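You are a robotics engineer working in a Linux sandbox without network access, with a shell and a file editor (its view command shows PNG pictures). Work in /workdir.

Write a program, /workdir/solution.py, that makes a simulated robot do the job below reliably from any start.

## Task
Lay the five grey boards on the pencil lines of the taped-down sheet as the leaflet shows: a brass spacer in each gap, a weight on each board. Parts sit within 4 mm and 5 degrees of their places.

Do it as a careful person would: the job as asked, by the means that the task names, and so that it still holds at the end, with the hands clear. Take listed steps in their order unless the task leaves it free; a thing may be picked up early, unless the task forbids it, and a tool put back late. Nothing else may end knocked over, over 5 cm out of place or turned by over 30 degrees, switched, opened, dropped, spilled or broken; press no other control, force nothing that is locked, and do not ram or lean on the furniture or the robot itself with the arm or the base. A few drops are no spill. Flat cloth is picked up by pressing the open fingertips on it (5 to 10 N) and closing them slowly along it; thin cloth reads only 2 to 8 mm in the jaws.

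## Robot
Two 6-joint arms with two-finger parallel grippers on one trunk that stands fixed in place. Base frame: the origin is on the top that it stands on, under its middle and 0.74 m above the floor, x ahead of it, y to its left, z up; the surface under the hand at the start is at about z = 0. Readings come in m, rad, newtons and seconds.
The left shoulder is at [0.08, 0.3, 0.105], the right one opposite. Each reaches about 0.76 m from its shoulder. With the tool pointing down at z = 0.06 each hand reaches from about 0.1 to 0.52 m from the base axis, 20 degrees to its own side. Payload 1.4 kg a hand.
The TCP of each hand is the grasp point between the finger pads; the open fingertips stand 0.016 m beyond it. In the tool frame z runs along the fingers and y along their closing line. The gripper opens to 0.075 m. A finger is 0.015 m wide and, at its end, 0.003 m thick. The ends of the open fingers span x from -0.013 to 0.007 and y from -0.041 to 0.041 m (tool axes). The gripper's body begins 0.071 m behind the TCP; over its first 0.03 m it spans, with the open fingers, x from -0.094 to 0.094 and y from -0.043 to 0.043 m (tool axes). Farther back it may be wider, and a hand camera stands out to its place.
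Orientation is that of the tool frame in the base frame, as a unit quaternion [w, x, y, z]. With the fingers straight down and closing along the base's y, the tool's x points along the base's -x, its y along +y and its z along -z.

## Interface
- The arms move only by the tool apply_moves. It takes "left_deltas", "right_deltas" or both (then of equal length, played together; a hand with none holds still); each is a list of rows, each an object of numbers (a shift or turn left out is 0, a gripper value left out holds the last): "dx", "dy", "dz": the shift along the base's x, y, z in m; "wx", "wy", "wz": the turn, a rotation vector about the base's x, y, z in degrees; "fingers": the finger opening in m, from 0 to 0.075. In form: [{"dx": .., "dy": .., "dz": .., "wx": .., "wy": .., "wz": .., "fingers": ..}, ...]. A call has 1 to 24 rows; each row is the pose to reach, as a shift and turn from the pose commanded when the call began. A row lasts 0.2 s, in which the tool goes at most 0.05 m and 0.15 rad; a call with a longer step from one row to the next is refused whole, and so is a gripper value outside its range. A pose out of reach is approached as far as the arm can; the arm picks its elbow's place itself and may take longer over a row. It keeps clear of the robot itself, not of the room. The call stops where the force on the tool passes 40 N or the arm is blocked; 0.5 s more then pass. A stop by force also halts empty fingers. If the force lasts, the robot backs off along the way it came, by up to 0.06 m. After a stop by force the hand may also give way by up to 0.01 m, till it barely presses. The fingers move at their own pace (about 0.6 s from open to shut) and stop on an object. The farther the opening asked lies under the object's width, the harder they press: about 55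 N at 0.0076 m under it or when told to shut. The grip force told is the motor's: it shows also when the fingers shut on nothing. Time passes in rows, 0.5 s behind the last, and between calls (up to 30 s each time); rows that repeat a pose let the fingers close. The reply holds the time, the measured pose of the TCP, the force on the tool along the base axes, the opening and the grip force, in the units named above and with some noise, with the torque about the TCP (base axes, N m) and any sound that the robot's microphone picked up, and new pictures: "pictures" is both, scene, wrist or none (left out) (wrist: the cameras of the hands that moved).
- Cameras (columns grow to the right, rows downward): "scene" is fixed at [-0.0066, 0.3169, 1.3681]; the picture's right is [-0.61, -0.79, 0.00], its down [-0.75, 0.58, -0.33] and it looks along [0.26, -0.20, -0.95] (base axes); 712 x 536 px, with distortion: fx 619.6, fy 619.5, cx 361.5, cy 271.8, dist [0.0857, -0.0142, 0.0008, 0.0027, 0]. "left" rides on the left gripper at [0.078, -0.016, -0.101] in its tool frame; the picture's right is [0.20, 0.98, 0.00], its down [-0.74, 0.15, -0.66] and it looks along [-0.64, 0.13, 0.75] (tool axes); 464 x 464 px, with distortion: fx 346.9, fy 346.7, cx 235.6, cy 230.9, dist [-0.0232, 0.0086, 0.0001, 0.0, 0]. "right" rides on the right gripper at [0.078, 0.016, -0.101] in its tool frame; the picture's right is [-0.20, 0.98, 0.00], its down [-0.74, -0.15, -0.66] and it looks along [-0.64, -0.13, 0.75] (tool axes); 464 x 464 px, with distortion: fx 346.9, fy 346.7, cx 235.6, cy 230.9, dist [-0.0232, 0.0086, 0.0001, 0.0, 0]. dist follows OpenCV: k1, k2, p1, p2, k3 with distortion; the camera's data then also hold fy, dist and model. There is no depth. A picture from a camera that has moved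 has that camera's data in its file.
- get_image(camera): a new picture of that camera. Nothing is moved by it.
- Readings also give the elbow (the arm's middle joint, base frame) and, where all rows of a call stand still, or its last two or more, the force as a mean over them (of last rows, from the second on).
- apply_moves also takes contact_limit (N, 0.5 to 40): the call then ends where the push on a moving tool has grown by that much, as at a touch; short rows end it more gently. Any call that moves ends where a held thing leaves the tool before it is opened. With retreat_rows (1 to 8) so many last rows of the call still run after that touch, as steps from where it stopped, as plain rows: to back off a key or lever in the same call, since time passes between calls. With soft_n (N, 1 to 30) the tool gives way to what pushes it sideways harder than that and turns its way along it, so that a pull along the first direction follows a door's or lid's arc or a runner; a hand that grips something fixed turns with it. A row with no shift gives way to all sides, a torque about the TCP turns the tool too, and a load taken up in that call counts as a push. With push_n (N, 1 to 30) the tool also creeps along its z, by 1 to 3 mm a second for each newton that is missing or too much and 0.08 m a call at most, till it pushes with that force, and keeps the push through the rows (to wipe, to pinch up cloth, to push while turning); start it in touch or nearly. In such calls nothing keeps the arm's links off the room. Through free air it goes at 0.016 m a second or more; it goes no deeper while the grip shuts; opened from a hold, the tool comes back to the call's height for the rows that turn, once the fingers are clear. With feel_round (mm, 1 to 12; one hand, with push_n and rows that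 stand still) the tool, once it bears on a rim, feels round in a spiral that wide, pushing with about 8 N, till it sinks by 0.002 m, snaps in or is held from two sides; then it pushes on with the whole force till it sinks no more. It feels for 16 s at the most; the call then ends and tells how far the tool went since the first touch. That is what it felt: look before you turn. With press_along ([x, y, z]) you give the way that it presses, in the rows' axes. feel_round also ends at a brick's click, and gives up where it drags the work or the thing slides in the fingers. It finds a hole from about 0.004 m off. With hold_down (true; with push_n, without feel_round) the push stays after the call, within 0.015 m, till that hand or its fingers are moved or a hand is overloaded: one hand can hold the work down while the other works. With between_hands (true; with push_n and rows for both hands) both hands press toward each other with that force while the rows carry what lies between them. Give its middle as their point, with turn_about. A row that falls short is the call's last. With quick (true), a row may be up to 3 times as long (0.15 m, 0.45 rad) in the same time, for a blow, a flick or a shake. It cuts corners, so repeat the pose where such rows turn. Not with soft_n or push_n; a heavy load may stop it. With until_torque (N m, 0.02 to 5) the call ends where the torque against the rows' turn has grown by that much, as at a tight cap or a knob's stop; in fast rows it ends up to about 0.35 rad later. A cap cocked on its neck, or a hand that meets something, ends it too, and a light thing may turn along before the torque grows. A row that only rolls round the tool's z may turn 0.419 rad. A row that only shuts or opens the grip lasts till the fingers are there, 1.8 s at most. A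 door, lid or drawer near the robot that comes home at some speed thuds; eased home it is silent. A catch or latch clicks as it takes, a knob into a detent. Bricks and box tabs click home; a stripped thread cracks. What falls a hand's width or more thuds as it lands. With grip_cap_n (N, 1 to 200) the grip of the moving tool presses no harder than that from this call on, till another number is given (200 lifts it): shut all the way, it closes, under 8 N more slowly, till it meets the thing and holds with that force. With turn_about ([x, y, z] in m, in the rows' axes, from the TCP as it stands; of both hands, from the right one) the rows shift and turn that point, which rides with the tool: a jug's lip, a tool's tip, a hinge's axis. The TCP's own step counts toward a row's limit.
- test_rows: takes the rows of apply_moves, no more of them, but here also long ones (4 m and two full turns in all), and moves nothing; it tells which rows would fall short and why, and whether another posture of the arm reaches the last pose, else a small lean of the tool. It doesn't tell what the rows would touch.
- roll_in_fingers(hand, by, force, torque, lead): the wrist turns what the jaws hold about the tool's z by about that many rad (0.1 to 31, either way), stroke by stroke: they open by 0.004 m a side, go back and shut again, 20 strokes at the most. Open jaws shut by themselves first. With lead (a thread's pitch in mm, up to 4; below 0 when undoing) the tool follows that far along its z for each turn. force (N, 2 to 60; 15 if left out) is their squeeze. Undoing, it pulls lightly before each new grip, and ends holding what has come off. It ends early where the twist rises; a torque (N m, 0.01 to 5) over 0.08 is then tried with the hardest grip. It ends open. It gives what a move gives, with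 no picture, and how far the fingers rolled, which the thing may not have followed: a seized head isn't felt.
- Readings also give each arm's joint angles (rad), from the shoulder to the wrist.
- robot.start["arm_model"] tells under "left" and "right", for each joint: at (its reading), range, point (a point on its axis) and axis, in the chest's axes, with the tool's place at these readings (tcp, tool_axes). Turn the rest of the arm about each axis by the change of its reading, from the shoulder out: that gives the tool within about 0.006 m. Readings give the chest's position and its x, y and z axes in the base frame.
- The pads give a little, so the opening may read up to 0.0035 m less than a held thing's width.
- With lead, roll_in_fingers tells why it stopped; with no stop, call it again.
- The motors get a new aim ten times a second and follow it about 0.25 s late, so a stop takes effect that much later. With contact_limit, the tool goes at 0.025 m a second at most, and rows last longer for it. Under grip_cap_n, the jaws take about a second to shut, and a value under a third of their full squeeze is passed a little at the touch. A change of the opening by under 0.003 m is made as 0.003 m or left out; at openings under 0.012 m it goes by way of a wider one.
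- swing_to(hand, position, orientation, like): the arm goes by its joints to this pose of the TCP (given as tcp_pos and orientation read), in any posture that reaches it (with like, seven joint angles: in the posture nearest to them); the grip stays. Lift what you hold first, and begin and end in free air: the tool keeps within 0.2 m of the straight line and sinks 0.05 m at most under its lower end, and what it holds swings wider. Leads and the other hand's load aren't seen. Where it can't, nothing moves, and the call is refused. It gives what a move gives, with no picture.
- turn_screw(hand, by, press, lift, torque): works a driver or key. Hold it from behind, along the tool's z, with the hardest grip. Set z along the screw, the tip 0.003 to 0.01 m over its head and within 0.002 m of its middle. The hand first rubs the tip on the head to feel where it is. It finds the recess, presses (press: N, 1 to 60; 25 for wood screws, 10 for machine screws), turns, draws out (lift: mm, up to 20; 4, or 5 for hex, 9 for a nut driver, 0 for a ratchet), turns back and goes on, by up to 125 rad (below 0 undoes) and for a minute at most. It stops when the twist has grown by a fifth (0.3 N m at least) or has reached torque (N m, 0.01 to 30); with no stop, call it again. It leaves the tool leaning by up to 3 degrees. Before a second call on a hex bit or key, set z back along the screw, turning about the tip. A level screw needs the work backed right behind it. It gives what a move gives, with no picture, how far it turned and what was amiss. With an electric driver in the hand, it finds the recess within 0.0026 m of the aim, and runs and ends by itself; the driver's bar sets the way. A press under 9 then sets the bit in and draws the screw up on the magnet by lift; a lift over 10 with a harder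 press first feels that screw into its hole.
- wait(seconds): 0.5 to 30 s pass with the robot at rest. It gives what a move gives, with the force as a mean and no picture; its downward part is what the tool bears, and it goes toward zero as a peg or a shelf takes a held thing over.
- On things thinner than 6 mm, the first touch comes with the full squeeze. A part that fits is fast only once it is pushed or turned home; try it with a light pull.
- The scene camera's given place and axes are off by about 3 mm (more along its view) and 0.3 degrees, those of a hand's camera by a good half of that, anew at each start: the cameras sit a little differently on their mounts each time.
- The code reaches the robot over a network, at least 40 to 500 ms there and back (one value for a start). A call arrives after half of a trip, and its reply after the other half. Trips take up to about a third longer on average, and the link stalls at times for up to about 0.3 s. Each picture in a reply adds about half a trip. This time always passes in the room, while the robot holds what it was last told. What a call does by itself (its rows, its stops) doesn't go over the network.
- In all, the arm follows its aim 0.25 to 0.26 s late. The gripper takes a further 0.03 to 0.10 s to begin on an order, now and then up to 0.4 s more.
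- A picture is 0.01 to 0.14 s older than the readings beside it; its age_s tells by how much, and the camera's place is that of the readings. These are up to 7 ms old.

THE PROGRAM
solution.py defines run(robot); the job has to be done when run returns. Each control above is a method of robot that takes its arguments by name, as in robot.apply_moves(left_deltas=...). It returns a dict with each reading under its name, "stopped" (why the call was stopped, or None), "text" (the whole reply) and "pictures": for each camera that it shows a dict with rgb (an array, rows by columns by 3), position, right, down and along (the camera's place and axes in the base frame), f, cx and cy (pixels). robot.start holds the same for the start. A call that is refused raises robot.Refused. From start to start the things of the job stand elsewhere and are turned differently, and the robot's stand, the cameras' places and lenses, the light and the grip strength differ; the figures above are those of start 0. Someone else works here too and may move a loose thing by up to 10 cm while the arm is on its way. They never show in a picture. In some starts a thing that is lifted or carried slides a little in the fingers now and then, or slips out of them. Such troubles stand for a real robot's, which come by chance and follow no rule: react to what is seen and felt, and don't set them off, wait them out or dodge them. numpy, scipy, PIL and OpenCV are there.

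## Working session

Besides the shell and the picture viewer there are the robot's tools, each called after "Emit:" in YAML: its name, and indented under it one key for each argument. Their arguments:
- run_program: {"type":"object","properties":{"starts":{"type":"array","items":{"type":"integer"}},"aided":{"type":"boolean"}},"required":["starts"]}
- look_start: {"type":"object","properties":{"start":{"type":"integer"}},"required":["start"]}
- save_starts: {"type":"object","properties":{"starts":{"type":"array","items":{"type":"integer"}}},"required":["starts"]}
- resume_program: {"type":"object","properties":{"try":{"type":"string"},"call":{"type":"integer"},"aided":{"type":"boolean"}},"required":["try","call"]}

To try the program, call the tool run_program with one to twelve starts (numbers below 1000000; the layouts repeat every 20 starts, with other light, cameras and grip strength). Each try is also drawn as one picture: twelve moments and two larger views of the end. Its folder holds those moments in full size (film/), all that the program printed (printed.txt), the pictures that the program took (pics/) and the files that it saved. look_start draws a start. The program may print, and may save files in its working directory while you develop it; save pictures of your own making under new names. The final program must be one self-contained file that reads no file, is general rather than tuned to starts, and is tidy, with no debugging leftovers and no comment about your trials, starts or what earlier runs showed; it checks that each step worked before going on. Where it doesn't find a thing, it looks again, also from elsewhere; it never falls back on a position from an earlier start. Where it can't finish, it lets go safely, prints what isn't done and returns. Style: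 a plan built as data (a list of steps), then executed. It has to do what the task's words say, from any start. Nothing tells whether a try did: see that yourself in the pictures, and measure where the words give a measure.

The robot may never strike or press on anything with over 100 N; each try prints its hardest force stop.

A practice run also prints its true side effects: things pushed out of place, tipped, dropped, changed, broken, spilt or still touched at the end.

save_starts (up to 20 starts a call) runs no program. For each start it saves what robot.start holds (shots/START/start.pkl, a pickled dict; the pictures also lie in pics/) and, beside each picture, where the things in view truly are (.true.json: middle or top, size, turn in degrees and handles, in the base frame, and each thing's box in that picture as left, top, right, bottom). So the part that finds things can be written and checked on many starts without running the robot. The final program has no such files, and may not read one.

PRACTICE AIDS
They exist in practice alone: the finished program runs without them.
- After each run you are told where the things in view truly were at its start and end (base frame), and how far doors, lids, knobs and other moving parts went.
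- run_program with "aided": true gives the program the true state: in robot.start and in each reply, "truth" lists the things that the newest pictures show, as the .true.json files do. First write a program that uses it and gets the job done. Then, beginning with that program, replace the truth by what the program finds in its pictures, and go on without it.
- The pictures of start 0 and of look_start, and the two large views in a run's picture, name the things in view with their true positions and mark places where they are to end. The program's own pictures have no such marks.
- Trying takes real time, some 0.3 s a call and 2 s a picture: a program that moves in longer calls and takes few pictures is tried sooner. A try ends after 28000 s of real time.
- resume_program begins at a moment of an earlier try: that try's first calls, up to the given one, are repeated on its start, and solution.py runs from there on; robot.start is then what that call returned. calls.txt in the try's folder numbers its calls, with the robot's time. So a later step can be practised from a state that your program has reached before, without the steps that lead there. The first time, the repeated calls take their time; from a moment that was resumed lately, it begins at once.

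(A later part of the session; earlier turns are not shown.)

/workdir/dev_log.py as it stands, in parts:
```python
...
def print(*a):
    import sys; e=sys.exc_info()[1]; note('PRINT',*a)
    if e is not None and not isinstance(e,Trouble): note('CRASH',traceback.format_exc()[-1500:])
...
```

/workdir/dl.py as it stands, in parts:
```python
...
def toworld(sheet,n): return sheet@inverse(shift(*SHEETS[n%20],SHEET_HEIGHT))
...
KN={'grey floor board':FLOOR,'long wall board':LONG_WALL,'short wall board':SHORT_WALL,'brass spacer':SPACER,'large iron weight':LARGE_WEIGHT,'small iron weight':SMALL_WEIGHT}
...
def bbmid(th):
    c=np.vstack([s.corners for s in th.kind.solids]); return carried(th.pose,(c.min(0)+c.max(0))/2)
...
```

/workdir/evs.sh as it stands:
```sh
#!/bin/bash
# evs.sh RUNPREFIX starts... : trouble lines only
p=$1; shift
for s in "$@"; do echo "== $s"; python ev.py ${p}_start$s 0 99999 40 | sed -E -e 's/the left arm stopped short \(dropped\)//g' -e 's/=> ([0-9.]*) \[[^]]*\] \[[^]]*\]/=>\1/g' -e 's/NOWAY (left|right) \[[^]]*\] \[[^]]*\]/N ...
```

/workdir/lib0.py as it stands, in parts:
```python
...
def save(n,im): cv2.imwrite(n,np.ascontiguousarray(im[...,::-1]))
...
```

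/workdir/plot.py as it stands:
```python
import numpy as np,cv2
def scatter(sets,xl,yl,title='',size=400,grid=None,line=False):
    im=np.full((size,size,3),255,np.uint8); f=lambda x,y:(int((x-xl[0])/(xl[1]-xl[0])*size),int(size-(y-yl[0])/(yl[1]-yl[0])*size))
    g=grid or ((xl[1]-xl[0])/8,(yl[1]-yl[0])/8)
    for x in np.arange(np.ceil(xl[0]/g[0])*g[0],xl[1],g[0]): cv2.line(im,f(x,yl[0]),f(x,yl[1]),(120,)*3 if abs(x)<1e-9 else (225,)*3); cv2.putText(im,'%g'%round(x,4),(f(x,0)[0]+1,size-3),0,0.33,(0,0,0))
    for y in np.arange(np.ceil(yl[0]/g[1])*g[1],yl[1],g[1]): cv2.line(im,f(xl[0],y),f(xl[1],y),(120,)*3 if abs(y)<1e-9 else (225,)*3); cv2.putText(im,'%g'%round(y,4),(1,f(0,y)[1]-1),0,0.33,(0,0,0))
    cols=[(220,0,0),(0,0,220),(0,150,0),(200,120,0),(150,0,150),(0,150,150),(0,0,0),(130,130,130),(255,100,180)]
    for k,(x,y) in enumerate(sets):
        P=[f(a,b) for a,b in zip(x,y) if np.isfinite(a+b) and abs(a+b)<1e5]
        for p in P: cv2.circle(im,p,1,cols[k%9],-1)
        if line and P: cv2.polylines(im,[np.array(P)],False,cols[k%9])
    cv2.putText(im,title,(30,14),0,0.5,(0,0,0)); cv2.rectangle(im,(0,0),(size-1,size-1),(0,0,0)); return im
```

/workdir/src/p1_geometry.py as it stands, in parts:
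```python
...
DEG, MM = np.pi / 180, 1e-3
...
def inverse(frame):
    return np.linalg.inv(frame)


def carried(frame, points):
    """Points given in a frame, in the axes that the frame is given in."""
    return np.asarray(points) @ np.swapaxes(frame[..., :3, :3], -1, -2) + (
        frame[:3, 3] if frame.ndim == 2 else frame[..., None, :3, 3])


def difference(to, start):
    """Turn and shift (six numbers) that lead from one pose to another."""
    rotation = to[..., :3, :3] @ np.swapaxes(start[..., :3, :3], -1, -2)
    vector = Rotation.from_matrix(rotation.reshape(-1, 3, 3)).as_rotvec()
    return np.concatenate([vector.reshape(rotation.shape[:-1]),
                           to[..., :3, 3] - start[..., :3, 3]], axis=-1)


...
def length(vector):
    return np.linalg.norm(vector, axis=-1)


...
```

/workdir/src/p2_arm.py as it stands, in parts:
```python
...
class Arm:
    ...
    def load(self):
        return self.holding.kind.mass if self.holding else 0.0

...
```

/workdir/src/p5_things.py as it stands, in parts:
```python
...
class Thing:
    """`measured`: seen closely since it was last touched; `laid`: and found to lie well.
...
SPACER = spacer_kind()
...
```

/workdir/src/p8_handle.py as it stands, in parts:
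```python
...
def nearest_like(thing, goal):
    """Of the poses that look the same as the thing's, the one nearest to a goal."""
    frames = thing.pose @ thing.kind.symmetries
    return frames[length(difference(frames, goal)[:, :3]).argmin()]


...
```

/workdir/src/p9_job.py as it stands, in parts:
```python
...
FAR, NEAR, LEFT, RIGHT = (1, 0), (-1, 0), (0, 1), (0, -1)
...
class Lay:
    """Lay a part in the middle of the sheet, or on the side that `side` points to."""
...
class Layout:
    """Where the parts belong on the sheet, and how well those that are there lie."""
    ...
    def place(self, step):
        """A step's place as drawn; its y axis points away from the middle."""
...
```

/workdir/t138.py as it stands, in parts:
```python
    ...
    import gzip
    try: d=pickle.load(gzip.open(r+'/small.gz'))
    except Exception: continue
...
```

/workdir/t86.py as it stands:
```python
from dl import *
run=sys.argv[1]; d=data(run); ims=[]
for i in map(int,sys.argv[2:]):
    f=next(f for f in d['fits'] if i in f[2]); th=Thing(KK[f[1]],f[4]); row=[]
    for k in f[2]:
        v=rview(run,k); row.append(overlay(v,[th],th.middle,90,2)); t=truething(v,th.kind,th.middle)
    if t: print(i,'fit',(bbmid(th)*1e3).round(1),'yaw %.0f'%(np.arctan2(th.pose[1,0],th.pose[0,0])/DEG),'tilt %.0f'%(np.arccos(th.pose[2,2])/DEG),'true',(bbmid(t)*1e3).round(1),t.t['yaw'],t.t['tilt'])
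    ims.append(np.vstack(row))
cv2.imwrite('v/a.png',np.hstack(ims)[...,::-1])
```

Emit:
run_program:
  starts: [200,210,220,202,241,258,229,235]
  aided: true

```text
start 200: the program ran to its end; ended at 1655 s after 795 calls; force stops 0; side effects: none; picture: runs/037_start200/film.png
truly, at the start (base frame, m): grey floor board middle [0.515, -0.3, 0.061], turned 0.0 degrees; long wall board middle [0.47, 0.391, 0.021], turned -90.0 degrees; long wall board middle [0.472, 0.3, 0.021], turned -92.0 degrees; short wall board middle [0.316, 0.389, 0.021], turned -95.0 degrees; short wall board middle [0.315, 0.306, 0.021], turned -92.0 degrees; brass spacer middle [0.366, -0.197, 0.019], turned 102.0 degrees; brass spacer middle [0.35, -0.116, 0.012], turned -90.0 degrees; brass spacer middle [0.25, -0.217, 0.016], turned -139.0 degrees; brass spacer middle [0.158, -0.242, 0.012], turned 124.0 degrees; large iron weight middle [0.442, -0.179, 0.022], turned 1.0 degrees; small iron weight middle [0.383, -0.362, 0.022], turned 47.0 degrees; small iron weight middle [0.58, -0.19, 0.022], turned -31.0 degrees; small iron weight middle [0.441, -0.283, 0.022], turned -69.0 degrees; small iron weight middle [0.589, -0.29, 0.022], turned -124.0 degrees; six-sided bottom board middle [0.33, -0.475, 0.059], turned -180.0 degrees; pressing pad middle [0.465, -0.475, 0.015], turned -90.0 degrees
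truly, at the end (base frame, m): grey floor board middle [0.376, 0.06, 0.013], turned -90.0 degrees; long wall board middle [0.375, -0.027, 0.013], turned -90.0 degrees; long wall board middle [0.374, 0.148, 0.013], turned -90.0 degrees; short wall board middle [0.279, 0.06, 0.013], turned -180.0 degrees; short wall board middle [0.473, 0.06, 0.013], turned 180.0 degrees; brass spacer middle [0.376, 0.12, 0.024], turned 90.0 degrees; brass spacer middle [0.444, 0.06, 0.024], turned 0.0 degrees; brass spacer middle [0.377, 0.002, 0.024], turned 90.0 degrees; brass spacer middle [0.308, 0.059, 0.024], turned 180.0 degrees; large iron weight middle [0.374, 0.06, 0.036], turned 12.0 degrees; small iron weight middle [0.376, 0.15, 0.036], turned 148.0 degrees; small iron weight middle [0.376, -0.027, 0.036], turned -32.0 degrees; small iron weight middle [0.474, 0.06, 0.036], turned -70.0 degrees; small iron weight middle [0.277, 0.06, 0.036], turned -102.0 degrees; six-sided bottom board middle [0.33, -0.475, 0.059], turned -180.0 degrees; small wall board middle [0.31, -0.615, 0.029], turned -90.0 degrees

start 210: the program ran to its end; ended at 1346 s after 620 calls; force stops 0; side effects: none; picture: runs/037_start210/film.png
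truly, at the start (base frame, m): grey floor board middle [0.515, -0.35, 0.061], turned 0.0 degrees; long wall board middle [0.472, 0.34, 0.021], turned -88.0 degrees; long wall board middle [0.47, 0.248, 0.021], turned -96.0 degrees; short wall board middle [0.326, 0.336, 0.021], turned -85.0 degrees; short wall board middle [0.322, 0.248, 0.021], turned -80.0 degrees; brass spacer middle [0.336, -0.166, 0.009], turned 104.0 degrees; brass spacer middle [0.169, -0.114, 0.012], turned 42.0 degrees; brass spacer middle [0.391, -0.428, 0.012], turned -71.0 degrees; brass spacer middle [0.189, -0.375, 0.012], turned -126.0 degrees; large iron weight middle [0.586, -0.241, 0.022], turned 57.0 degrees; small iron weight middle [0.683, -0.296, 0.022], turned -47.0 degrees; small iron weight middle [0.555, -0.43, 0.022], turned 170.0 degrees; small iron weight middle [0.463, -0.172, 0.022], turned -140.0 degrees; small iron weight middle [0.442, -0.23, 0.022], turned -124.0 degrees; six-sided bottom board middle [0.33, -0.525, 0.059], turned -180.0 degrees; pressing pad middle [0.465, -0.525, 0.015], turned -90.0 degrees
truly, at the end (base frame, m): grey floor board middle [0.375, 0.009, 0.013], turned -90.0 degrees; long wall board middle [0.375, 0.096, 0.013], turned -90.0 degrees; long wall board middle [0.376, -0.078, 0.013], turned -90.0 degrees; short wall board middle [0.474, 0.009, 0.013], turned -179.0 degrees; short wall board middle [0.277, 0.01, 0.013], turned -180.0 degrees; brass spacer middle [0.306, 0.01, 0.024], turned 0.0 degrees; brass spacer middle [0.375, 0.068, 0.024], turned -90.0 degrees; brass spacer middle [0.446, 0.01, 0.024], turned 1.0 degrees; brass spacer middle [0.374, -0.049, 0.024], turned 90.0 degrees; large iron weight middle [0.375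, 0.01, 0.036], turned 59.0 degrees; small iron weight middle [0.273, 0.011, 0.036], turned -38.0 degrees; small iron weight middle [0.375, -0.079, 0.036], turned 172.0 degrees; small iron weight middle [0.475, 0.009, 0.036], turned -151.0 degrees; small iron weight middle [0.375, 0.099, 0.036], turned -72.0 degrees; six-sided bottom board middle [0.33, -0.525, 0.059], turned -180.0 degrees; small wall board middle [0.31, -0.665, 0.029], turned -90.0 degrees

start 220: the program ran to its end; ended at 1246 s after 606 calls; force stops 0; side effects: none; picture: runs/037_start220/film.png
truly, at the start (base frame, m): grey floor board middle [0.515, -0.3, 0.061], turned 0.0 degrees; long wall board middle [0.47, 0.391, 0.021], turned -90.0 degrees; long wall board middle [0.472, 0.3, 0.021], turned -92.0 degrees; short wall board middle [0.316, 0.389, 0.021], turned -95.0 degrees; short wall board middle [0.315, 0.306, 0.021], turned -92.0 degrees; brass spacer middle [0.366, -0.197, 0.019], turned 102.0 degrees; brass spacer middle [0.35, -0.116, 0.012], turned -90.0 degrees; brass spacer middle [0.25, -0.217, 0.016], turned -139.0 degrees; brass spacer middle [0.158, -0.242, 0.012], turned 124.0 degrees; large iron weight middle [0.442, -0.179, 0.022], turned 1.0 degrees; small iron weight middle [0.383, -0.362, 0.022], turned 47.0 degrees; small iron weight middle [0.58, -0.19, 0.022], turned -31.0 degrees; small iron weight middle [0.441, -0.283, 0.022], turned -69.0 degrees; small iron weight middle [0.589, -0.29, 0.022], turned -124.0 degrees; six-sided bottom board middle [0.33, -0.475, 0.059], turned -180.0 degrees; pressing pad middle [0.465, -0.475, 0.015], turned -90.0 degrees
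truly, at the end (base frame, m): grey floor board middle [0.375, 0.059, 0.013], turned -90.0 degrees; long wall board middle [0.375, -0.028, 0.013], turned -90.0 degrees; long wall board middle [0.375, 0.147, 0.013], turned -90.0 degrees; short wall board middle [0.279, 0.059, 0.013], turned -180.0 degrees; short wall board middle [0.472, 0.059, 0.013], turned 0.0 degrees; brass spacer middle [0.443, 0.061, 0.024], turned -180.0 degrees; brass spacer middle [0.375, 0.0, 0.024], turned -89.0 degrees; brass spacer middle [0.376, 0.118, 0.024], turned -90.0 degrees; brass spacer middle [0.308, 0.06, 0.024], turned 180.0 degrees; large iron weight middle [0.375, 0.061, 0.036], turned 16.0 degrees; small iron weight middle [0.374, 0.15, 0.036], turned 75.0 degrees; small iron weight middle [0.276, 0.062, 0.036], turned -26.0 degrees; small iron weight middle [0.474, 0.062, 0.036], turned -5.0 degrees; small iron weight middle [0.375, -0.03, 0.036], turned -124.0 degrees; six-sided bottom board middle [0.33, -0.475, 0.059], turned -180.0 degrees; small wall board middle [0.31, -0.615, 0.029], turned -90.0 degrees

start 202: the program ran to its end; ended at 1232 s after 525 calls; force stops 0; side effects: none; picture: runs/037_start202/film.png
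truly, at the start (base frame, m): grey floor board middle [0.515, -0.2, 0.061], turned 0.0 degrees; long wall board middle [0.472, 0.49, 0.021], turned -88.0 degrees; long wall board middle [0.472, 0.4, 0.021], turned -92.0 degrees; short wall board middle [0.322, 0.49, 0.021], turned -91.0 degrees; short wall board middle [0.327, 0.396, 0.021], turned -92.0 degrees; brass spacer middle [0.442, -0.244, 0.012], turned 53.0 degrees; brass spacer middle [0.11, -0.135, 0.012], turned 141.0 degrees; brass spacer middle [0.297, -0.018, 0.014], turned -100.0 degrees; brass spacer middle [0.212, -0.037, 0.012], turned -44.0 degrees; large iron weight middle [0.492, -0.059, 0.022], turned -100.0 degrees; small iron weight middle [0.408, -0.137, 0.022], turned -115.0 degrees; small iron weight middle [0.598, -0.109, 0.022], turned 178.0 degrees; small iron weight middle [0.623, -0.248, 0.022], turned -71.0 degrees; small iron weight middle [0.128, -0.009, 0.022], turned 86.0 degrees; six-sided bottom board middle [0.33, -0.375, 0.059], turned -180.0 degrees; pressing pad middle [0.465, -0.375, 0.015], turned -90.0 degrees
truly, at the end (base frame, m): grey floor board middle [0.374, 0.16, 0.013], turned -90.0 degrees; long wall board middle [0.375, 0.072, 0.013], turned -90.0 degrees; long wall board middle [0.375, 0.248, 0.013], turned -90.0 degrees; short wall board middle [0.471, 0.161, 0.013], turned 180.0 degrees; short wall board middle [0.277, 0.16, 0.013], turned -180.0 degrees; brass spacer middle [0.378, 0.101, 0.024], turned 90.0 degrees; brass spacer middle [0.377, 0.219, 0.024], turned -90.0 degrees; brass spacer middle [0.305, 0.162, 0.024], turned 0.0 degrees; brass spacer middle [0.443, 0.161, 0.024], turned 0.0 degrees; large iron weight middle [0.376, 0.16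, 0.036], turned -101.0 degrees; small iron weight middle [0.377, 0.248, 0.036], turned -116.0 degrees; small iron weight middle [0.375, 0.072, 0.036], turned -55.0 degrees; small iron weight middle [0.474, 0.158, 0.036], turned -63.0 degrees; small wall board middle [0.31, -0.515, 0.029], turned -90.0 degrees; six-sided bottom board middle [0.33, -0.375, 0.059], turned -180.0 degrees; small wall board middle [0.346, -0.515, 0.029], turned -90.0 degrees

start 241: the program ran to its end; ended at 1634 s after 706 calls; force stops 0; side effects: none; picture: runs/037_start241/film.png
truly, at the start (base frame, m): grey floor board middle [0.515, -0.2, 0.061], turned 0.0 degrees; long wall board middle [0.471, 0.483, 0.021], turned -89.0 degrees; long wall board middle [0.472, 0.41, 0.021], turned -90.0 degrees; short wall board middle [0.324, 0.492, 0.021], turned -88.0 degrees; short wall board middle [0.32, 0.401, 0.021], turned -73.0 degrees; brass spacer middle [0.644, -0.084, 0.012], turned 133.0 degrees; brass spacer middle [0.233, -0.162, 0.012], turned 80.0 degrees; brass spacer middle [0.351, -0.05, 0.021], turned -109.0 degrees; brass spacer middle [0.201, -0.232, 0.012], turned 51.0 degrees; large iron weight middle [0.168, -0.078, 0.022], turned -25.0 degrees; small iron weight middle [0.589, -0.249, 0.022], turned 68.0 degrees; small iron weight middle [0.325, -0.279, 0.022], turned -2.0 degrees; small iron weight middle [0.184, 0.05, 0.022], turned -151.0 degrees; small iron weight middle [0.421, -0.224, 0.022], turned 63.0 degrees; six-sided bottom board middle [0.33, -0.375, 0.059], turned -180.0 degrees; pressing pad middle [0.465, -0.375, 0.015], turned -90.0 degrees
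truly, at the end (base frame, m): grey floor board middle [0.375, 0.16, 0.013], turned -90.0 degrees; long wall board middle [0.375, 0.073, 0.013], turned -90.0 degrees; long wall board middle [0.375, 0.247, 0.013], turned -90.0 degrees; short wall board middle [0.277, 0.16, 0.013], turned 180.0 degrees; short wall board middle [0.473, 0.161, 0.013], turned -180.0 degrees; brass spacer middle [0.306, 0.162, 0.024], turned -180.0 degrees; brass spacer middle [0.375, 0.218, 0.024], turned 90.0 degrees; brass spacer middle [0.444, 0.16, 0.024], turned 0.0 degrees; brass spacer middle [0.376, 0.101, 0.024], turned 90.0 degrees; large iron weight middle [0.376, 0.16, 0.036], turned -18.0 degrees; small iron weight middle [0.278, 0.161, 0.036], turned 115.0 degrees; small iron weight middle [0.375, 0.07, 0.036], turned -7.0 degrees; small iron weight middle [0.475, 0.16, 0.036], turned 36.0 degrees; small iron weight middle [0.375, 0.248, 0.036], turned 71.0 degrees; small wall board middle [0.31, -0.515, 0.029], turned -90.0 degrees; six-sided bottom board middle [0.33, -0.375, 0.059], turned -180.0 degrees

start 258: the program ran to its end; ended at 1420 s after 671 calls; force stops 0; side effects: none; picture: runs/037_start258/film.png
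truly, at the start (base frame, m): grey floor board middle [0.465, -0.3, 0.061], turned 0.0 degrees; long wall board middle [0.419, 0.391, 0.021], turned -96.0 degrees; long wall board middle [0.422, 0.3, 0.021], turned -92.0 degrees; short wall board middle [0.275, 0.389, 0.021], turned -99.0 degrees; short wall board middle [0.278, 0.298, 0.021], turned -81.0 degrees; brass spacer middle [0.148, -0.227, 0.012], turned -147.0 degrees; brass spacer middle [0.193, -0.196, 0.009], turned -2.0 degrees; brass spacer middle [0.31, -0.286, 0.02], turned 95.0 degrees; brass spacer middle [0.489, -0.187, 0.012], turned -85.0 degrees; large iron weight middle [0.353, -0.347, 0.022], turned 107.0 degrees; small iron weight middle [0.38, -0.208, 0.022], turned 128.0 degrees; small iron weight middle [0.418, -0.35, 0.022], turned 174.0 degrees; small iron weight middle [0.617, -0.342, 0.022], turned -172.0 degrees; small iron weight middle [0.624, -0.212, 0.022], turned 162.0 degrees; pressing pad middle [0.415, -0.475, 0.015], turned -90.0 degrees; leaflet middle [0.6, 0.08, 0.133], turned -91.0 degrees
truly, at the end (base frame, m): grey floor board middle [0.325, 0.06, 0.013], turned -90.0 degrees; long wall board middle [0.324, -0.028, 0.013], turned -90.0 degrees; long wall board middle [0.324, 0.147, 0.013], turned -90.0 degrees; short wall board middle [0.424, 0.06, 0.013], turned -180.0 degrees; short wall board middle [0.227, 0.061, 0.013], turned -180.0 degrees; brass spacer middle [0.325, -0.001, 0.024], turned -90.0 degrees; brass spacer middle [0.256, 0.059, 0.024], turned 0.0 degrees; brass spacer middle [0.394, 0.062, 0.024], turned -180.0 degrees; brass spacer middle [0.325, 0.119, 0.024], turned -90.0 degrees; large iron weight middle [0.325, 0.06, 0.036], turned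 138.0 degrees; small iron weight middle [0.325, 0.149, 0.036], turned 132.0 degrees; small iron weight middle [0.425, 0.061, 0.036], turned -141.0 degrees; small iron weight middle [0.324, -0.028, 0.036], turned -173.0 degrees; small iron weight middle [0.224, 0.06, 0.036], turned -176.0 degrees; six-sided bottom board middle [0.28, -0.475, 0.059], turned -180.0 degrees; small wall board middle [0.26, -0.615, 0.029], turned -90.0 degrees

start 229: the program ran to its end; ended at 1639 s after 714 calls; force stops 0; side effects: none; picture: runs/037_start229/film.png
truly, at the start (base frame, m): grey floor board middle [0.515, -0.3, 0.061], turned 0.0 degrees; long wall board middle [0.471, 0.385, 0.021], turned -90.0 degrees; long wall board middle [0.465, 0.306, 0.021], turned -85.0 degrees; short wall board middle [0.318, 0.394, 0.021], turned -83.0 degrees; short wall board middle [0.327, 0.309, 0.021], turned -90.0 degrees; brass spacer middle [0.583, -0.193, 0.012], turned -108.0 degrees; brass spacer middle [0.661, -0.183, 0.012], turned 162.0 degrees; brass spacer middle [0.206, -0.272, 0.012], turned 49.0 degrees; brass spacer middle [0.349, -0.358, 0.017], turned -162.0 degrees; large iron weight middle [0.403, -0.184, 0.022], turned 11.0 degrees; small iron weight middle [0.375, -0.121, 0.022], turned 153.0 degrees; small iron weight middle [0.148, -0.132, 0.022], turned 82.0 degrees; small iron weight middle [0.453, -0.257, 0.022], turned -52.0 degrees; small iron weight middle [0.13, -0.348, 0.022], turned 21.0 degrees; six-sided bottom board middle [0.33, -0.475, 0.059], turned -180.0 degrees; pressing pad middle [0.465, -0.475, 0.015], turned -90.0 degrees
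truly, at the end (base frame, m): grey floor board middle [0.374, 0.059, 0.013], turned -90.0 degrees; long wall board middle [0.375, -0.028, 0.013], turned -90.0 degrees; long wall board middle [0.376, 0.147, 0.013], turned -90.0 degrees; short wall board middle [0.277, 0.06, 0.013], turned -180.0 degrees; short wall board middle [0.472, 0.06, 0.013], turned -180.0 degrees; brass spacer middle [0.376, 0.001, 0.024], turned -90.0 degrees; brass spacer middle [0.306, 0.061, 0.024], turned 180.0 degrees; brass spacer middle [0.375, 0.118, 0.024], turned 90.0 degrees; brass spacer middle [0.442, 0.062, 0.024], turned 0.0 degrees; large iron weight middle [0.374, 0.061, 0.036], turned 19.0 degrees; small iron weight middle [0.375, 0.149, 0.036], turned -120.0 degrees; small iron weight middle [0.475, 0.061, 0.036], turned -180.0 degrees; small iron weight middle [0.376, -0.03, 0.036], turned -54.0 degrees; small iron weight middle [0.277, 0.06, 0.036], turned 23.0 degrees; six-sided bottom board middle [0.33, -0.475, 0.059], turned -180.0 degrees; small wall board middle [0.31, -0.615, 0.029], turned -90.0 degrees

start 235: the program ran to its end; ended at 1553 s after 683 calls; force stops 0; side effects: none; picture: runs/037_start235/film.png
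truly, at the start (base frame, m): grey floor board middle [0.515, -0.3, 0.061], turned 0.0 degrees; long wall board middle [0.472, 0.392, 0.021], turned -93.0 degrees; long wall board middle [0.467, 0.299, 0.021], turned -87.0 degrees; short wall board middle [0.327, 0.388, 0.021], turned -87.0 degrees; short wall board middle [0.319, 0.308, 0.021], turned -82.0 degrees; brass spacer middle [0.442, -0.329, 0.012], turned 59.0 degrees; brass spacer middle [0.559, -0.432, 0.012], turned 7.0 degrees; brass spacer middle [0.247, -0.202, 0.017], turned 80.0 degrees; brass spacer middle [0.404, -0.155, 0.012], turned 63.0 degrees; large iron weight middle [0.14, -0.19, 0.022], turned -177.0 degrees; small iron weight middle [0.317, -0.12, 0.022], turned 30.0 degrees; small iron weight middle [0.409, -0.235, 0.022], turned -120.0 degrees; small iron weight middle [0.566, -0.183, 0.022], turned 123.0 degrees; small iron weight middle [0.495, -0.124, 0.022], turned 11.0 degrees; six-sided bottom board middle [0.33, -0.475, 0.059], turned -180.0 degrees; pressing pad middle [0.465, -0.475, 0.015], turned -90.0 degrees
truly, at the end (base frame, m): grey floor board middle [0.374, 0.06, 0.013], turned -90.0 degrees; long wall board middle [0.375, -0.028, 0.013], turned -90.0 degrees; long wall board middle [0.375, 0.146, 0.013], turned -90.0 degrees; short wall board middle [0.277, 0.06, 0.013], turned -180.0 degrees; short wall board middle [0.473, 0.06, 0.013], turned 180.0 degrees; brass spacer middle [0.376, 0.003, 0.024], turned 90.0 degrees; brass spacer middle [0.305, 0.061, 0.024], turned 0.0 degrees; brass spacer middle [0.443, 0.059, 0.024], turned -179.0 degrees; brass spacer middle [0.377, 0.118, 0.024], turned 90.0 degrees; large iron weight middle [0.376, 0.058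, 0.036], turned 107.0 degrees; small iron weight middle [0.476, 0.06, 0.036], turned 70.0 degrees; small iron weight middle [0.374, -0.029, 0.036], turned -115.0 degrees; small iron weight middle [0.278, 0.062, 0.036], turned 121.0 degrees; small iron weight middle [0.375, 0.15, 0.036], turned 36.0 degrees; six-sided bottom board middle [0.33, -0.475, 0.059], turned -180.0 degrees; small wall board middle [0.31, -0.615, 0.029], turned -90.0 degrees
```

```bash
cd /workdir; python t74.py 037 2>&1 | tail -12 | cut -c1-200; W=330 ./evs.sh 037 200 210 220 202 241 258 229 235; cat t74.py
```

```text
037_start200 1.0/1.7 1.0/0.7 1.0/1.4 2.2/1.7 2.0/3.2 0.0/0.6 1.0/1.3 2.2/1.2 2.0/1.7 1.4/1.4 0.0/0.1 1.4/1.5 2.2/1.8 1.0/0.7
037_start202 1.0/1.5 1.0/0.9 2.0/1.7 2.0/2.2 1.0/0.6 2.0/2.4 1.0/0.6 2.2/2.6 3.2/2.9 2.8/2.1 2.0/1.6 2.2/2.0 1.0/1.3 1.0/0.4
037_start210 1.0/0.5 0.0/0.4 2.2/2.7 0.0/0.1 3.2/2.0 2.0/2.1 3.0/2.9 0.0/0.2 1.4/1.7 1.0/1.2 1.4/1.7 0.0/0.3 0.0/0.8 3.2/2.7
037_start220 1.0/1.5 1.0/0.8 2.0/1.8 1.0/0.9 1.4/2.1 1.0/1.7 1.0/1.5 1.0/2.2 2.0/2.0 1.0/1.9 2.0/2.1 1.4/1.2 1.0/1.1 2.0/2.4
037_start229 1.4/1.6 1.4/1.1 2.0/2.5 1.4/1.5 1.0/0.9 2.0/1.2 2.2/2.1 0.0/0.8 1.4/1.7 1.4/1.8 1.4/1.8 0.0/0.5 1.4/1.4 1.0/1.1
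037_start235 1.0/1.6 2.2/1.7 2.0/1.8 0.0/0.8 2.0/2.0 2.0/2.4 1.0/1.1 2.0/2.1 1.4/1.5 2.2/2.2 2.0/2.5 1.0/2.0 1.0/0.8 2.8/3.0
037_start241 0.0/0.6 1.0/1.0 1.0/1.2 1.0/1.3 2.2/2.6 2.0/1.0 1.0/1.7 0.0/0.0 1.4/1.0 2.2/2.0 1.0/1.5 1.0/1.1 1.0/1.0 2.2/2.4
037_start258 0.0/0.9 0.0/0.2 2.2/2.5 1.4/1.7 3.0/2.7 2.2/1.9 2.2/1.7 1.0/0.6 3.0/2.6 1.4/1.0 1.4/1.7 0.0/0.4 1.4/1.3 2.0/2.1
  mean along    -0.3     0.1    -0.0    -0.1     0.0    -0.0    -0.6     0.8    -0.9     0.5    -0.1     0.3     0.0     0.7
    sd along     0.7     0.8     0.5     0.6     0.7     0.5     1.0     0.8     1.2     1.1     1.2     0.8     0.7     0.8
    mean out    -0.4     0.0     1.8     1.0     1.7     1.5     0.6     0.5     1.0     0.8     0.7     0.1    -0.1    -0.3
      sd out     0.5     0.9     0.4     0.7     1.0     0.9     1.1     0.7     1.1     1.1     0.7     0.8     1.1     1.7
== 200
259 shwaF: Lc74t20w50 l85(.87,0mm,1°) !nohold stock13 l93(.75,1mm,0°) =>2.20
782 REVIEW stock14 flagged !All steps are done. END 239 views
== 210
433 spN: Rc6t26w12 l125(.45,3mm,20°) !the spacer gone stock14 l132(.91,0mm,0°) =>0.16
600 REVIEW stock14 flagged 8 11 l177(.73,1mm,2°) =>0.52 l179(.91,0mm,1°) =>0.23 !All steps are done. END 181 views
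== 220
297 shwaN: Lc11t0w50 l93(.95,0mm,0°) w49.4 <307 STOP stopped in row 13 (left hand): the > !arm stopped short (stopped in row 13 (left hand): the held th stock14 !fallen short wall [299.8 94.3 14.4] t3
389 spL: Rc9t36w12 l119(.13,8mm,15°) !the spacer gone stock14
585 REVIEW stock14 flagged 11 13 l179(.90,1mm,1°) =>0.55 l181(.91,1mm,9°) =>0.58 !All steps are done. END 183 views
== 202
500 REVIEW stock14 flagged 7 11 l160(.86,1mm,1°) =>0.16 l162(.89,0mm,1°) =>0.62 !All steps are done. END 164 views
== 241
490 spN: Lc6t27w12 l148(.84,1mm,3°) w11.5 <502 STOP stopped in row 4 (left hand): the h> !arm stopped short (stopped in row 4 (left hand): the held thi stock14 l155(.62,0mm,0°) =>0.14 l157(.89,0mm,4°) =>0.16 l159(.87,1mm,1°) =>0.27 l161(.87,2mm,0°) =>1.81
674 REVIEW stock14 flagged 7 10 11 l205(.86,0mm,0°) =>0.65 l207(.90,1mm,1°) =>0.51 l209(.89,0mm,0°) =>0.15 !All steps are done. END 211 views
== 258
384 spL: Rc6t36w12 l117(.85,2mm,1°) w11.5 <395 STOP stopped in row 6 (right hand): the > !arm stopped short (stopped in row 6 (right hand): the held t stock14
658 REVIEW stock14 flagged !All steps are done. END 193 views
== 229
378 spL: Rc17t9w12> l117(.92,2mm,0°) w11.5 <388 STOP stopped in row 10 (right hand): the> !arm stopped short (stopped in row 10 (right hand): the held  stock14
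398 spL: Lc11t28w26 l123(.01,9mm,9°) !the spacer gone stock14
597 smweL: Lc2t30w18 l176(.81,2mm,2°) w16.8 <608 STOP stopped in row 5 (left hand): the h> !arm stopped short (stopped in row 5 (left hand): the held thi stock14 l182(.91,0mm,6°) =>0.40
694 REVIEW stock14 flagged 12 l207(.90,0mm,3°) =>0.43 !All steps are done. END 209 views
== 235
587 smweL: Rc3t30w18 l182(.45,1mm,0°) !the small weight gone stock14
670 REVIEW stock14 flagged !All steps are done. END 211 views
from dl import *
import os,dl
runs=[r for r in sorted(os.listdir('runs')) if r[:3] in sys.argv[1:] and os.path.exists(f'runs/{r}/data.pkl')]
steps=[s for s in PLAN if isinstance(s,Lay)]
print(' '*12,' '.join('%7s'%(s.kind.name[0]+s.kind.name.split()[-1][:2]+SIDES[s.side][0]) for s in steps)); A=[]
for run in runs:
    d=data(run); n=int(run.split('start')[1]); L=Layout(shift(*SHEETS[n%20],SHEET_HEIGHT)); W=toworld(d['sheet'],n); row=[]
    if sum(l for _,_,l in d['things'])<13: continue
    for s in steps:
        P=L.place(s); want=bbmid(Thing(s.kind,P)); t=None
        for e in d['views'][::-1]:
            c=[t for t in e['truth'] or [] if KN.get(t['name']) is s.kind and length(np.array(t['centre'])-want)<.012]
            if c: t=c[0]; break
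        if t is None: row.append('      -'); continue
        m=min((carried(inverse(W),bbmid(Thing(s.kind,p))) for nm,p,l in d['things'] if nm==s.kind.name),key=lambda m:length(m-want))
        e=(np.array(t['centre'])-want)*1e3; row.append('%3.1f/%3.1f'%(length(e[:2]),length((m-want)[:2])*1e3)); A.append((steps.index(s),*(e@P[:3,:3])[:2]))
    print(run,' '.join(row)); dl._D.clear()
A=np.array(A)
for nm,f in(('mean along',lambda a:a[:,1].mean()),('sd along',lambda a:a[:,1].std()),('mean out',lambda a:a[:,2].mean()),('sd out',lambda a:a[:,2].std())): print('%12s'%nm,' '.join('%7.1f'%f(A[A[:,0]==i]) for i in range(14)))
```

```bash
cd /workdir && python ev.py 037_start200 | cut -c1-150; OMP_NUM_THREADS=1 python t86.py 037_start235 182; cp v/a.png v/b.png;  OMP_NUM_THREADS=1 python t86.py 037_start200 83 85 93; python -c "
import cv2,numpy as np
cv2.imwrite('v/a.png',np.hstack([cv2.imread('v/b.png'),cv2.imread('v/a.png')]))"
```

```text
 stock13
104 flboM: Rc21t20w2 l47(.70,2mm,1°) w75.0
108 flboM: Rc23t11w2 l49(.75,3mm,1°) w1.9 put l51(.88,7mm,1°) => 1.86 [1.8 7.2 0.1] [-0.1 0.6 -0.5]
132 flboM: l53(.91,0mm,0°) pushL[010]t0 l55(.80,0mm,1°) => 0.42 [1.7 -0.1 0.1] [-0.3 0.6 -0.3]
148 laweM: Rc2t20w18 l57(.89,1mm,3°) w17.1 p59(.87,0mm,0°) p60(.81,0mm,0°) put l61(.81,1mm,2°) => 0.19 [-0.8 -0.0 -0.0] [-0.1 0.1 1.6]
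171 lowaR: Lc12t10w50 l63(.93,1mm,0°) w49.4 p65(.76,1mm,0°) p66(.86,0mm,0°) put l67(.94,0mm,1°) => 0.35 [0.2 -0.2 0.1] [-0.5 -0.4 -0.1]
195 lowaL: Lc12t20w50 l69(.93,1mm,0°) w49.3 p71(.85,1mm,0°) p72(.61,0mm,0°) put l73(.82,1mm,1°) => 0.41 [-1.4 -0.5 -0.1] [1.0 0.1 0.0]
218 shwaF: Lc38t0w50 l75(.95,1mm,0°) w49.6 p77(.82,0mm,0°) p78(.80,0mm,0°) put l79(.77,2mm,0°) => 0.86 [0.9 1.3 -0.1] [0.2 -0.3 -0.3]
240 shwaF: l81(.88,1mm,0°) pushL[010]t20 l83(.89,2mm,0°) => 0.30 [1.1 -1.5 -0.3] [0.3 -0.2 -0.3]
259 shwaF: Lc74t20w50 l85(.87,0mm,1°) !the fingers did not get hold of the short wall stock13 l93(.75,1mm,0°) => 2.20 [4.9 5.3 -0.4] [0.1 0.2 -1.0]
293 shwaF: l95(.84,2mm,0°) pushL[010]t20 l97(.73,1mm,0°) => 1.40 [5.0 0.5 -0.3] [0.3 0.3 0.1]
312 shwaF: l99(.86,0mm,0°) pushL[100]t20 l101(.79,1mm,1°) => 0.91 [0.9 1.5 -0.2] [0.3 -0.0 -0.5]
329 shwaF: l103(.92,1mm,0°) pushL[010]t20 l105(.78,1mm,0°) => 0.64 [0.9 0.4 -0.3] [0.2 -0.0 -0.1]
347 shwaN: Lc11t10w50 l107(.94,1mm,0°) w49.8 p109(.56,0mm,0°) p110(.81,1mm,0°) put l111(.83,1mm,1°) => 0.26 [-0.9 -0.6 -0.2] [0.2 0.5 -0.4]
369 REVIEW stock13 flagged 8 l118(.75,1mm,1°) => 0.15 [-0.1 -0.6 0.0] [-0.1 -0.1 -0.1]
386 spF: Lc9t28w26 l120(.64,2mm,4°) w25.4 p122(.87,2mm,5°) p123(.86,0mm,1°) put l124(.84,1mm,7°) => 0.83 [0.3 1.2 0.2] [6.7 -0.2 0.1]
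411 spF: Lc9t43w26 l126(.82,1mm,4°) w25.4 p128(.77,1mm,2°) p129(.63,1mm,1°) put l130(.87,1mm,6°) => 0.80 [-0.9 0.8 0.1] [6.4 -0.3 -0.3]
433 spF: Lc10t24w26 l132(.84,1mm,4°) w25.4 p134(.88,1mm,1°) p135(.84,0mm,0°) put l136(.89,3mm,6°) => 1.11 [-1.4 2.2 -0.0] [5.6 -0.3 0.1]
456 spF: Lc12t42w26 l138(.83,1mm,3°) w25.6 p140(.75,0mm,2°) p141(.74,3mm,3°) put l142(.83,2mm,5°) => 1.02 [1.3 1.8 0.3] [5.4 0.2 -0.2]
480 spF: Lc10t23w26 l144(.84,1mm,3°) w25.4 p146(.88,1mm,1°) p147(.86,0mm,1°) put l148(.87,2mm,6°) => 1.03 [1.0 1.9 0.1] [6.1 -0.3 -0.1]
502 spF: Lc12t42w26 l150(.85,1mm,3°) w25.4 p152(.76,0mm,1°) p153(.74,1mm,1°) put l154(.84,3mm,5°) => 1.12 [1.1 2.3 0.3] [5.4 0.1 0.2]
525 spF: Rc13t33w26 l156(.88,1mm,3°) w25.4 p158(.88,2mm,1°) p159(.82,0mm,1°) put l160(.85,1mm,2°) => 0.71 [0.9 0.7 0.2] [1.9 -0.5 -0.2]
549 spL: Rc4t31w12 l162(.79,2mm,1°) w11.5 p164(.57,1mm,0°) p165(.63,1mm,1°) put l166(.89,1mm,3°) => 0.39 [1.0 0.6 0.5] [3.1 0.3 0.8]
571 spR: Rc4t15w12 l168(.90,2mm,1°) w11.5 p170(.83,1mm,0°) p171(.76,0mm,0°) put l172(.85,2mm,1°) => 0.40 [-1.6 -0.8 0.1] [-0.8 -0.1 0.1]
592 spN: Lc28t43w12 l174(.87,3mm,0°) w11.2 p176(.21,0mm,0°) p176(.67,1mm,1°) p176(.56,2mm,1°) p176(.67,3mm,2°) p176(.78,2mm,0°) p176(.61,1mm,1°) p176(
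616 REVIEW stock13 flagged 7 l185(.85,2mm,1°) => 1.20 [1.1 3.0 -0.2] [-0.2 0.1 -0.1]
633 shwaF: l187(.85,1mm,0°) pushL[010]t20 l189(.80,1mm,0°) => 0.81 [1.1 1.4 -0.1] [0.0 0.3 -0.1]
649 REVIEW stock13 flagged 10 11 l196(.87,1mm,5°) => 0.80 [1.2 -0.4 -0.1] [6.4 -0.3 -0.4] l198(.87,1mm,3°) => 0.38 [0.8 0.9 -0.1] [0.9 -1.5 0.3]
669 REVIEW stock13 flagged
680 smweF: Rc3t38w18 l205(.91,1mm,4°) w17.0 p207(.70,1mm,1°) p208(.67,1mm,1°) put l209(.89,0mm,2°) => 0.02 [-0.1 -0.0 -0.2] [0.1 0.1 -1.9]
701 smweL: Rc3t30w18 l211(.93,1mm,2°) w17.0 p213(.81,2mm,2°) p214(.77,2mm,2°) put l215(.88,2mm,3°) => 0.39 [1.1 1.1 -0.1] [-0.1 -0.1 -2.5]
725 smweR: Rc3t38w18 l217(.92,3mm,5°) w17.0 p219(.61,1mm,1°) p220(.70,1mm,1°) put l221(.76,2mm,1°) => 0.41 [-1.0 -1.3 -0.1] [0.7 0.6 -0.7] stock14
759 smweN: Rc2t31w18 l228(.84,1mm,3°) w17.0 p230(.56,0mm,0°) p231(.77,1mm,0°) put l232(.75,1mm,7°) => 0.22 [0.3 -0.8 0.1] [-0.3 -0.5 -2.8]
782 REVIEW stock14 flagged !PRINT All steps are done. END 239 views
83 fit [470.5  62.9  12.9] yaw -90 tilt 0 true [470.  63.  13.] 180.0 0
85 fit [470.7  62.7  13.2] yaw -90 tilt 0 true [470.  63.  13.] 180.0 0
93 fit [477.3  59.1  12.8] yaw -91 tilt 0 true [477.  60.  13.] 179.0 0
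```

View /workdir/v/a.png

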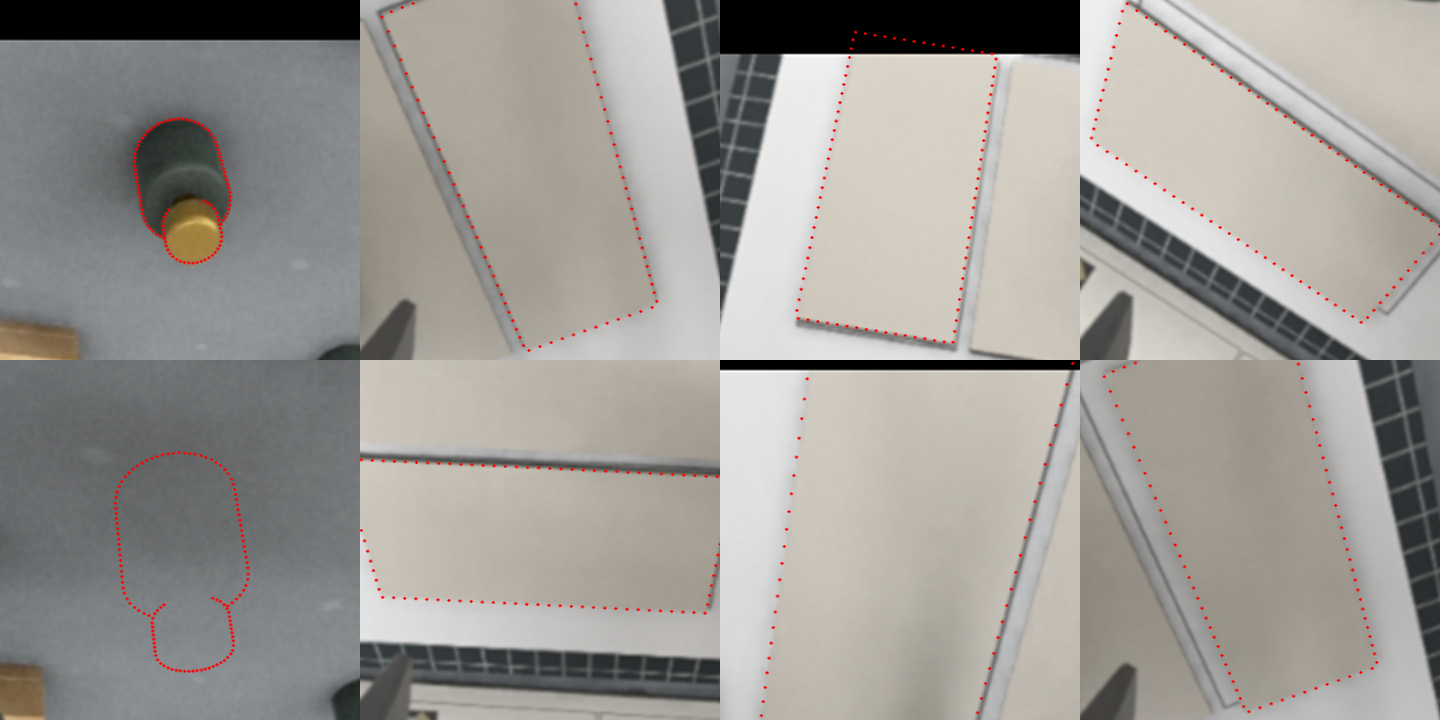

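```bash
cd /workdir && cat > t142.py <<'E'
# spacers measured on the sheet: measured vs true out/along/tilt; by side, with the wall's and floor's true edges
from dl import *
import gzip
rows=[]
for r in sorted(glob.glob('runs/*')):
    run=r[5:]
    if not any(run.startswith(p) for p in sys.argv[1:]): continue
    try: d=pickle.load(gzip.open(r+'/small.gz'))
    except Exception: continue
    n=int(run.split('start')[1]); W=toworld(d['sheet'],n); L=Layout(d['sheet']); prev=None
    for tag,kn,idx,p0,p1,b in d['fits'] or []:
        if tag=='locate' and kn=='spacer' and prev and prev[0]=='put' and b>.5:
            th=Thing(SPACER,p1); side=min((FAR,LEFT,RIGHT,NEAR),key=lambda s:length(L.place(Lay(SPACER,s))[:3,3]-p0[:3,3])); P=L.place(Lay(SPACER,side))
            if length(P[:3,3]-p0[:3,3])<.005:
                T=[t for i in idx for t in d['views'][i]['truth'] or [] if KN.get(t['name']) is SPACER]
                if T:
                    t=min(T,key=lambda t:length(carried(W,t['centre'])-bbmid(th))); o=difference(inverse(P)@nearest_like(th,P),np.eye(4)); ref=bbmid(Thing(SPACER,p0)); e=d['views'][prev[2][0]]
                    tool=inverse(P)@e['tool']
                    rows.append([n,idx[0],(FAR,LEFT,RIGHT,NEAR).index(side),e['name']=='right',e['width']*1e3,*(((bbmid(th)-ref)@P[:3,:3])*1e3),o[0]/DEG,*(((carried(W,t['centre'])-ref)@P[:3,:3])*1e3),t['tilt'],np.arcsin(tool[0,2])/DEG,np.arcsin(tool[1,2])/DEG])
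        prev=(tag,kn,idx)
R=np.array(rows); np.save('v/sp.npy',R); np.set_printoptions(precision=1)
print('n view side right width | meas along out z tilt | true along out z tilt | tool lean along, out')
print(R[(R[:,2]==0)][-34:])
for s in range(4):
  for w in(0,1):
    r=R[(R[:,2]==s)&((R[:,4]>16)==w)]
    if len(r): print(s,w,len(r),'true mean',r[:,9:11].mean(0),'sd',r[:,9:11].std(0),'meas-true',(r[:,5:7]-r[:,9:11]).mean(0),(r[:,5:7]-r[:,9:11]).std(0),'tilt meas (true<=1)',r[r[:,12]<=1,8].mean().round(1),r[r[:,12]<=1,8].std().round(1))
E
OMP_NUM_THREADS=1 python t142.py 029 036 037
```

```text
n view side right width | meas along out z tilt | true along out z tilt | tool lean along, out
[[165.  138.    0.    0.   25.5  -0.4   0.8  -1.7   1.5  -1.    0.3   0.4   1.   -0.1  46.5]
 [166.  148.    0.    1.   11.7  -0.6  -0.7   1.    0.1   0.   -1.1   1.4   2.  -37.   -0. ]
 [167.   98.    0.    0.   25.5   0.2   0.3   0.8   1.5   1.   -0.4   0.3   1.    0.5  26.1]
 [173.  105.    0.    0.   25.6   0.6   0.3   0.2   0.4   1.    0.1   0.3   1.    0.3  27.9]
 [174.   99.    0.    0.   25.5   1.1   0.8   0.4   0.8   1.   -0.    0.4   1.   -0.8  26.8]
 [178.  101.    0.    1.   11.6  -1.7  -0.6   0.5   1.6  -1.   -1.1   0.4   1.  -28.1  -0.7]
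 [204.  102.    0.    1.   25.5  -1.2  -0.2   0.5   2.8  -1.   -0.3   0.3   1.   -0.2  16.1]
 [207.   95.    0.    0.   25.5   0.3  -0.2   1.8  10.5   0.   -0.9   1.4  11.    0.1  27.1]
 [207.  101.    0.    1.   11.8  -1.3   0.4  -0.2   1.   -1.   -0.9   0.3   1.  -46.   -0.9]
 [219.  108.    0.    0.   25.5   0.9   1.7  -0.1   1.8   1.    1.9   0.4   1.    0.3  36. ]
 [219.  114.    0.    0.   25.2  -0.1   2.   -0.1   1.6   1.    1.9   0.4   1.   -0.2  46.6]
 [219.  120.    0.    0.   25.5  -0.7   3.1   0.1   1.4   0.    2.9   0.4   1.   -0.2  27.1]
 [219.  126.    0.    0.   25.2  -0.2   0.8  -0.2   1.5   0.    0.9   0.4   1.    0.1  45.7]
 [233.  102.    0.    0.   25.6  -0.3   0.4   0.4  -3.8  -0.   -0.5   0.3   1.   -0.4  34.4]
 [236.  108.    0.    0.   11.5   0.3  -0.1  -0.3  -1.5   0.   -0.7   0.3   1.   -8.6  -0.3]
 [246.  100.    0.    1.   11.6  -1.2  -0.3   0.1   0.1  -1.   -0.1   0.4   1.  -27.2  -0. ]
 [200.  124.    0.    0.   25.4   0.2  -0.1   0.1   6.7   0.    1.    0.3   1.   -0.1  23.1]
 [200.  130.    0.    0.   25.4  -0.9  -0.5  -0.    6.4  -1.   -0.    0.3   1.   -0.6  37.7]
 [200.  136.    0.    0.   25.4  -1.5   1.1  -0.1   5.6  -2.    2.    0.3   1.   -0.5  17.4]
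 [200.  142.    0.    0.   25.3   1.3   0.7   0.2   5.4   1.    2.    0.3   1.   -0.8  37.5]
 [200.  148.    0.    0.   25.4   1.    0.7  -0.    6.1   1.    2.    0.3   1.   -0.2  18.4]
 [200.  154.    0.    0.   25.4   1.2   1.2   0.2   5.4   1.    2.    0.3   1.   -0.3  37.2]
 [200.  160.    0.    1.   25.4   0.8   0.3   0.2   1.9   1.    1.    0.3   1.    0.2  27.1]
 [202.   96.    0.    0.   25.5  -0.6   1.2  -0.2   1.1  -1.    0.6   0.3   1.   -0.1  25.6]
 [210.  103.    0.    1.   25.5  -0.1   1.4  -0.    1.8   0.    2.    0.4   1.    0.2  25.3]
 [220.  117.    0.    1.   11.   -1.3  -0.6  -0.3   1.3  -1.   -1.4   0.3   1.  -43.2   0.7]
 [229.  109.    0.    1.   11.2  -3.5  -1.   -0.1   2.7  -3.   -1.    0.4   1.  -43.9  -0.5]
 [229.  115.    0.    1.   11.2  -1.6  -1.3  -0.1   2.4  -2.   -1.    0.4   1.  -43.9   0.5]
 [235.   99.    0.    0.   25.6  -0.4   1.8  -0.1   7.3   0.    2.5   0.4   1.    0.4  36.2]
 [235.  105.    0.    1.   25.6   0.4   0.7   0.6   1.5   1.    0.5   0.4   1.   -0.4  35.6]
 [241.  110.    0.    1.   11.   -2.9  -1.4  -0.2   6.7  -3.   -0.4   0.3   1.  -43.5  -0.6]
 [241.  116.    0.    1.   11.4  -2.3  -1.2   2.3  -9.4  -2.   -1.4   2.3  10.  -43.4  -0.7]
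 [241.  122.    0.    0.   25.3   0.3   0.7  -0.1   1.    0.    0.6   0.3   1.   -0.7  45.5]
 [258.  115.    0.    1.   11.5  -1.7  -1.5   0.5   2.   -2.   -1.6   0.3   1.  -15.2  -0.1]]
0 0 13 true mean [-1.1 -0.9] sd [1.3 0.4] meas-true [-0.1  0.1] [0.4 0.6] tilt meas (true<=1) 1.9 2.3
0 1 27 true mean [0. 1.] sd [1. 1.] meas-true [-0. -0.] [0.5 0.6] tilt meas (true<=1) 2.5 2.5
1 0 23 true mean [1.2 0. ] sd [1.2 0.9] meas-true [0.5 0.3] [0.4 0.6] tilt meas (true<=1) 0.6 1.1
1 1 5 true mean [ 0.  -0.1] sd [0.6 0.4] meas-true [ 0.1 -0.2] [0.4 0.4] tilt meas (true<=1) 1.9 2.7
2 0 18 true mean [-1.3  0.2] sd [1.1 1. ] meas-true [-0.4 -0.2] [0.5 0.4] tilt meas (true<=1) 0.4 1.2
2 1 8 true mean [-0.3 -0.5] sd [0.8 2.5] meas-true [-0.1 -0.2] [0.3 0.5] tilt meas (true<=1) 1.4 1.6
3 0 19 true mean [0.8 0.2] sd [2.9 0.7] meas-true [-0.1 -0.2] [0.4 0.6] tilt meas (true<=1) 0.1 3.2
3 1 10 true mean [0.1 0.4] sd [0.7 1.7] meas-true [ 0.5 -0.7] [0.4 0.6] tilt meas (true<=1) 1.9 2.7
```

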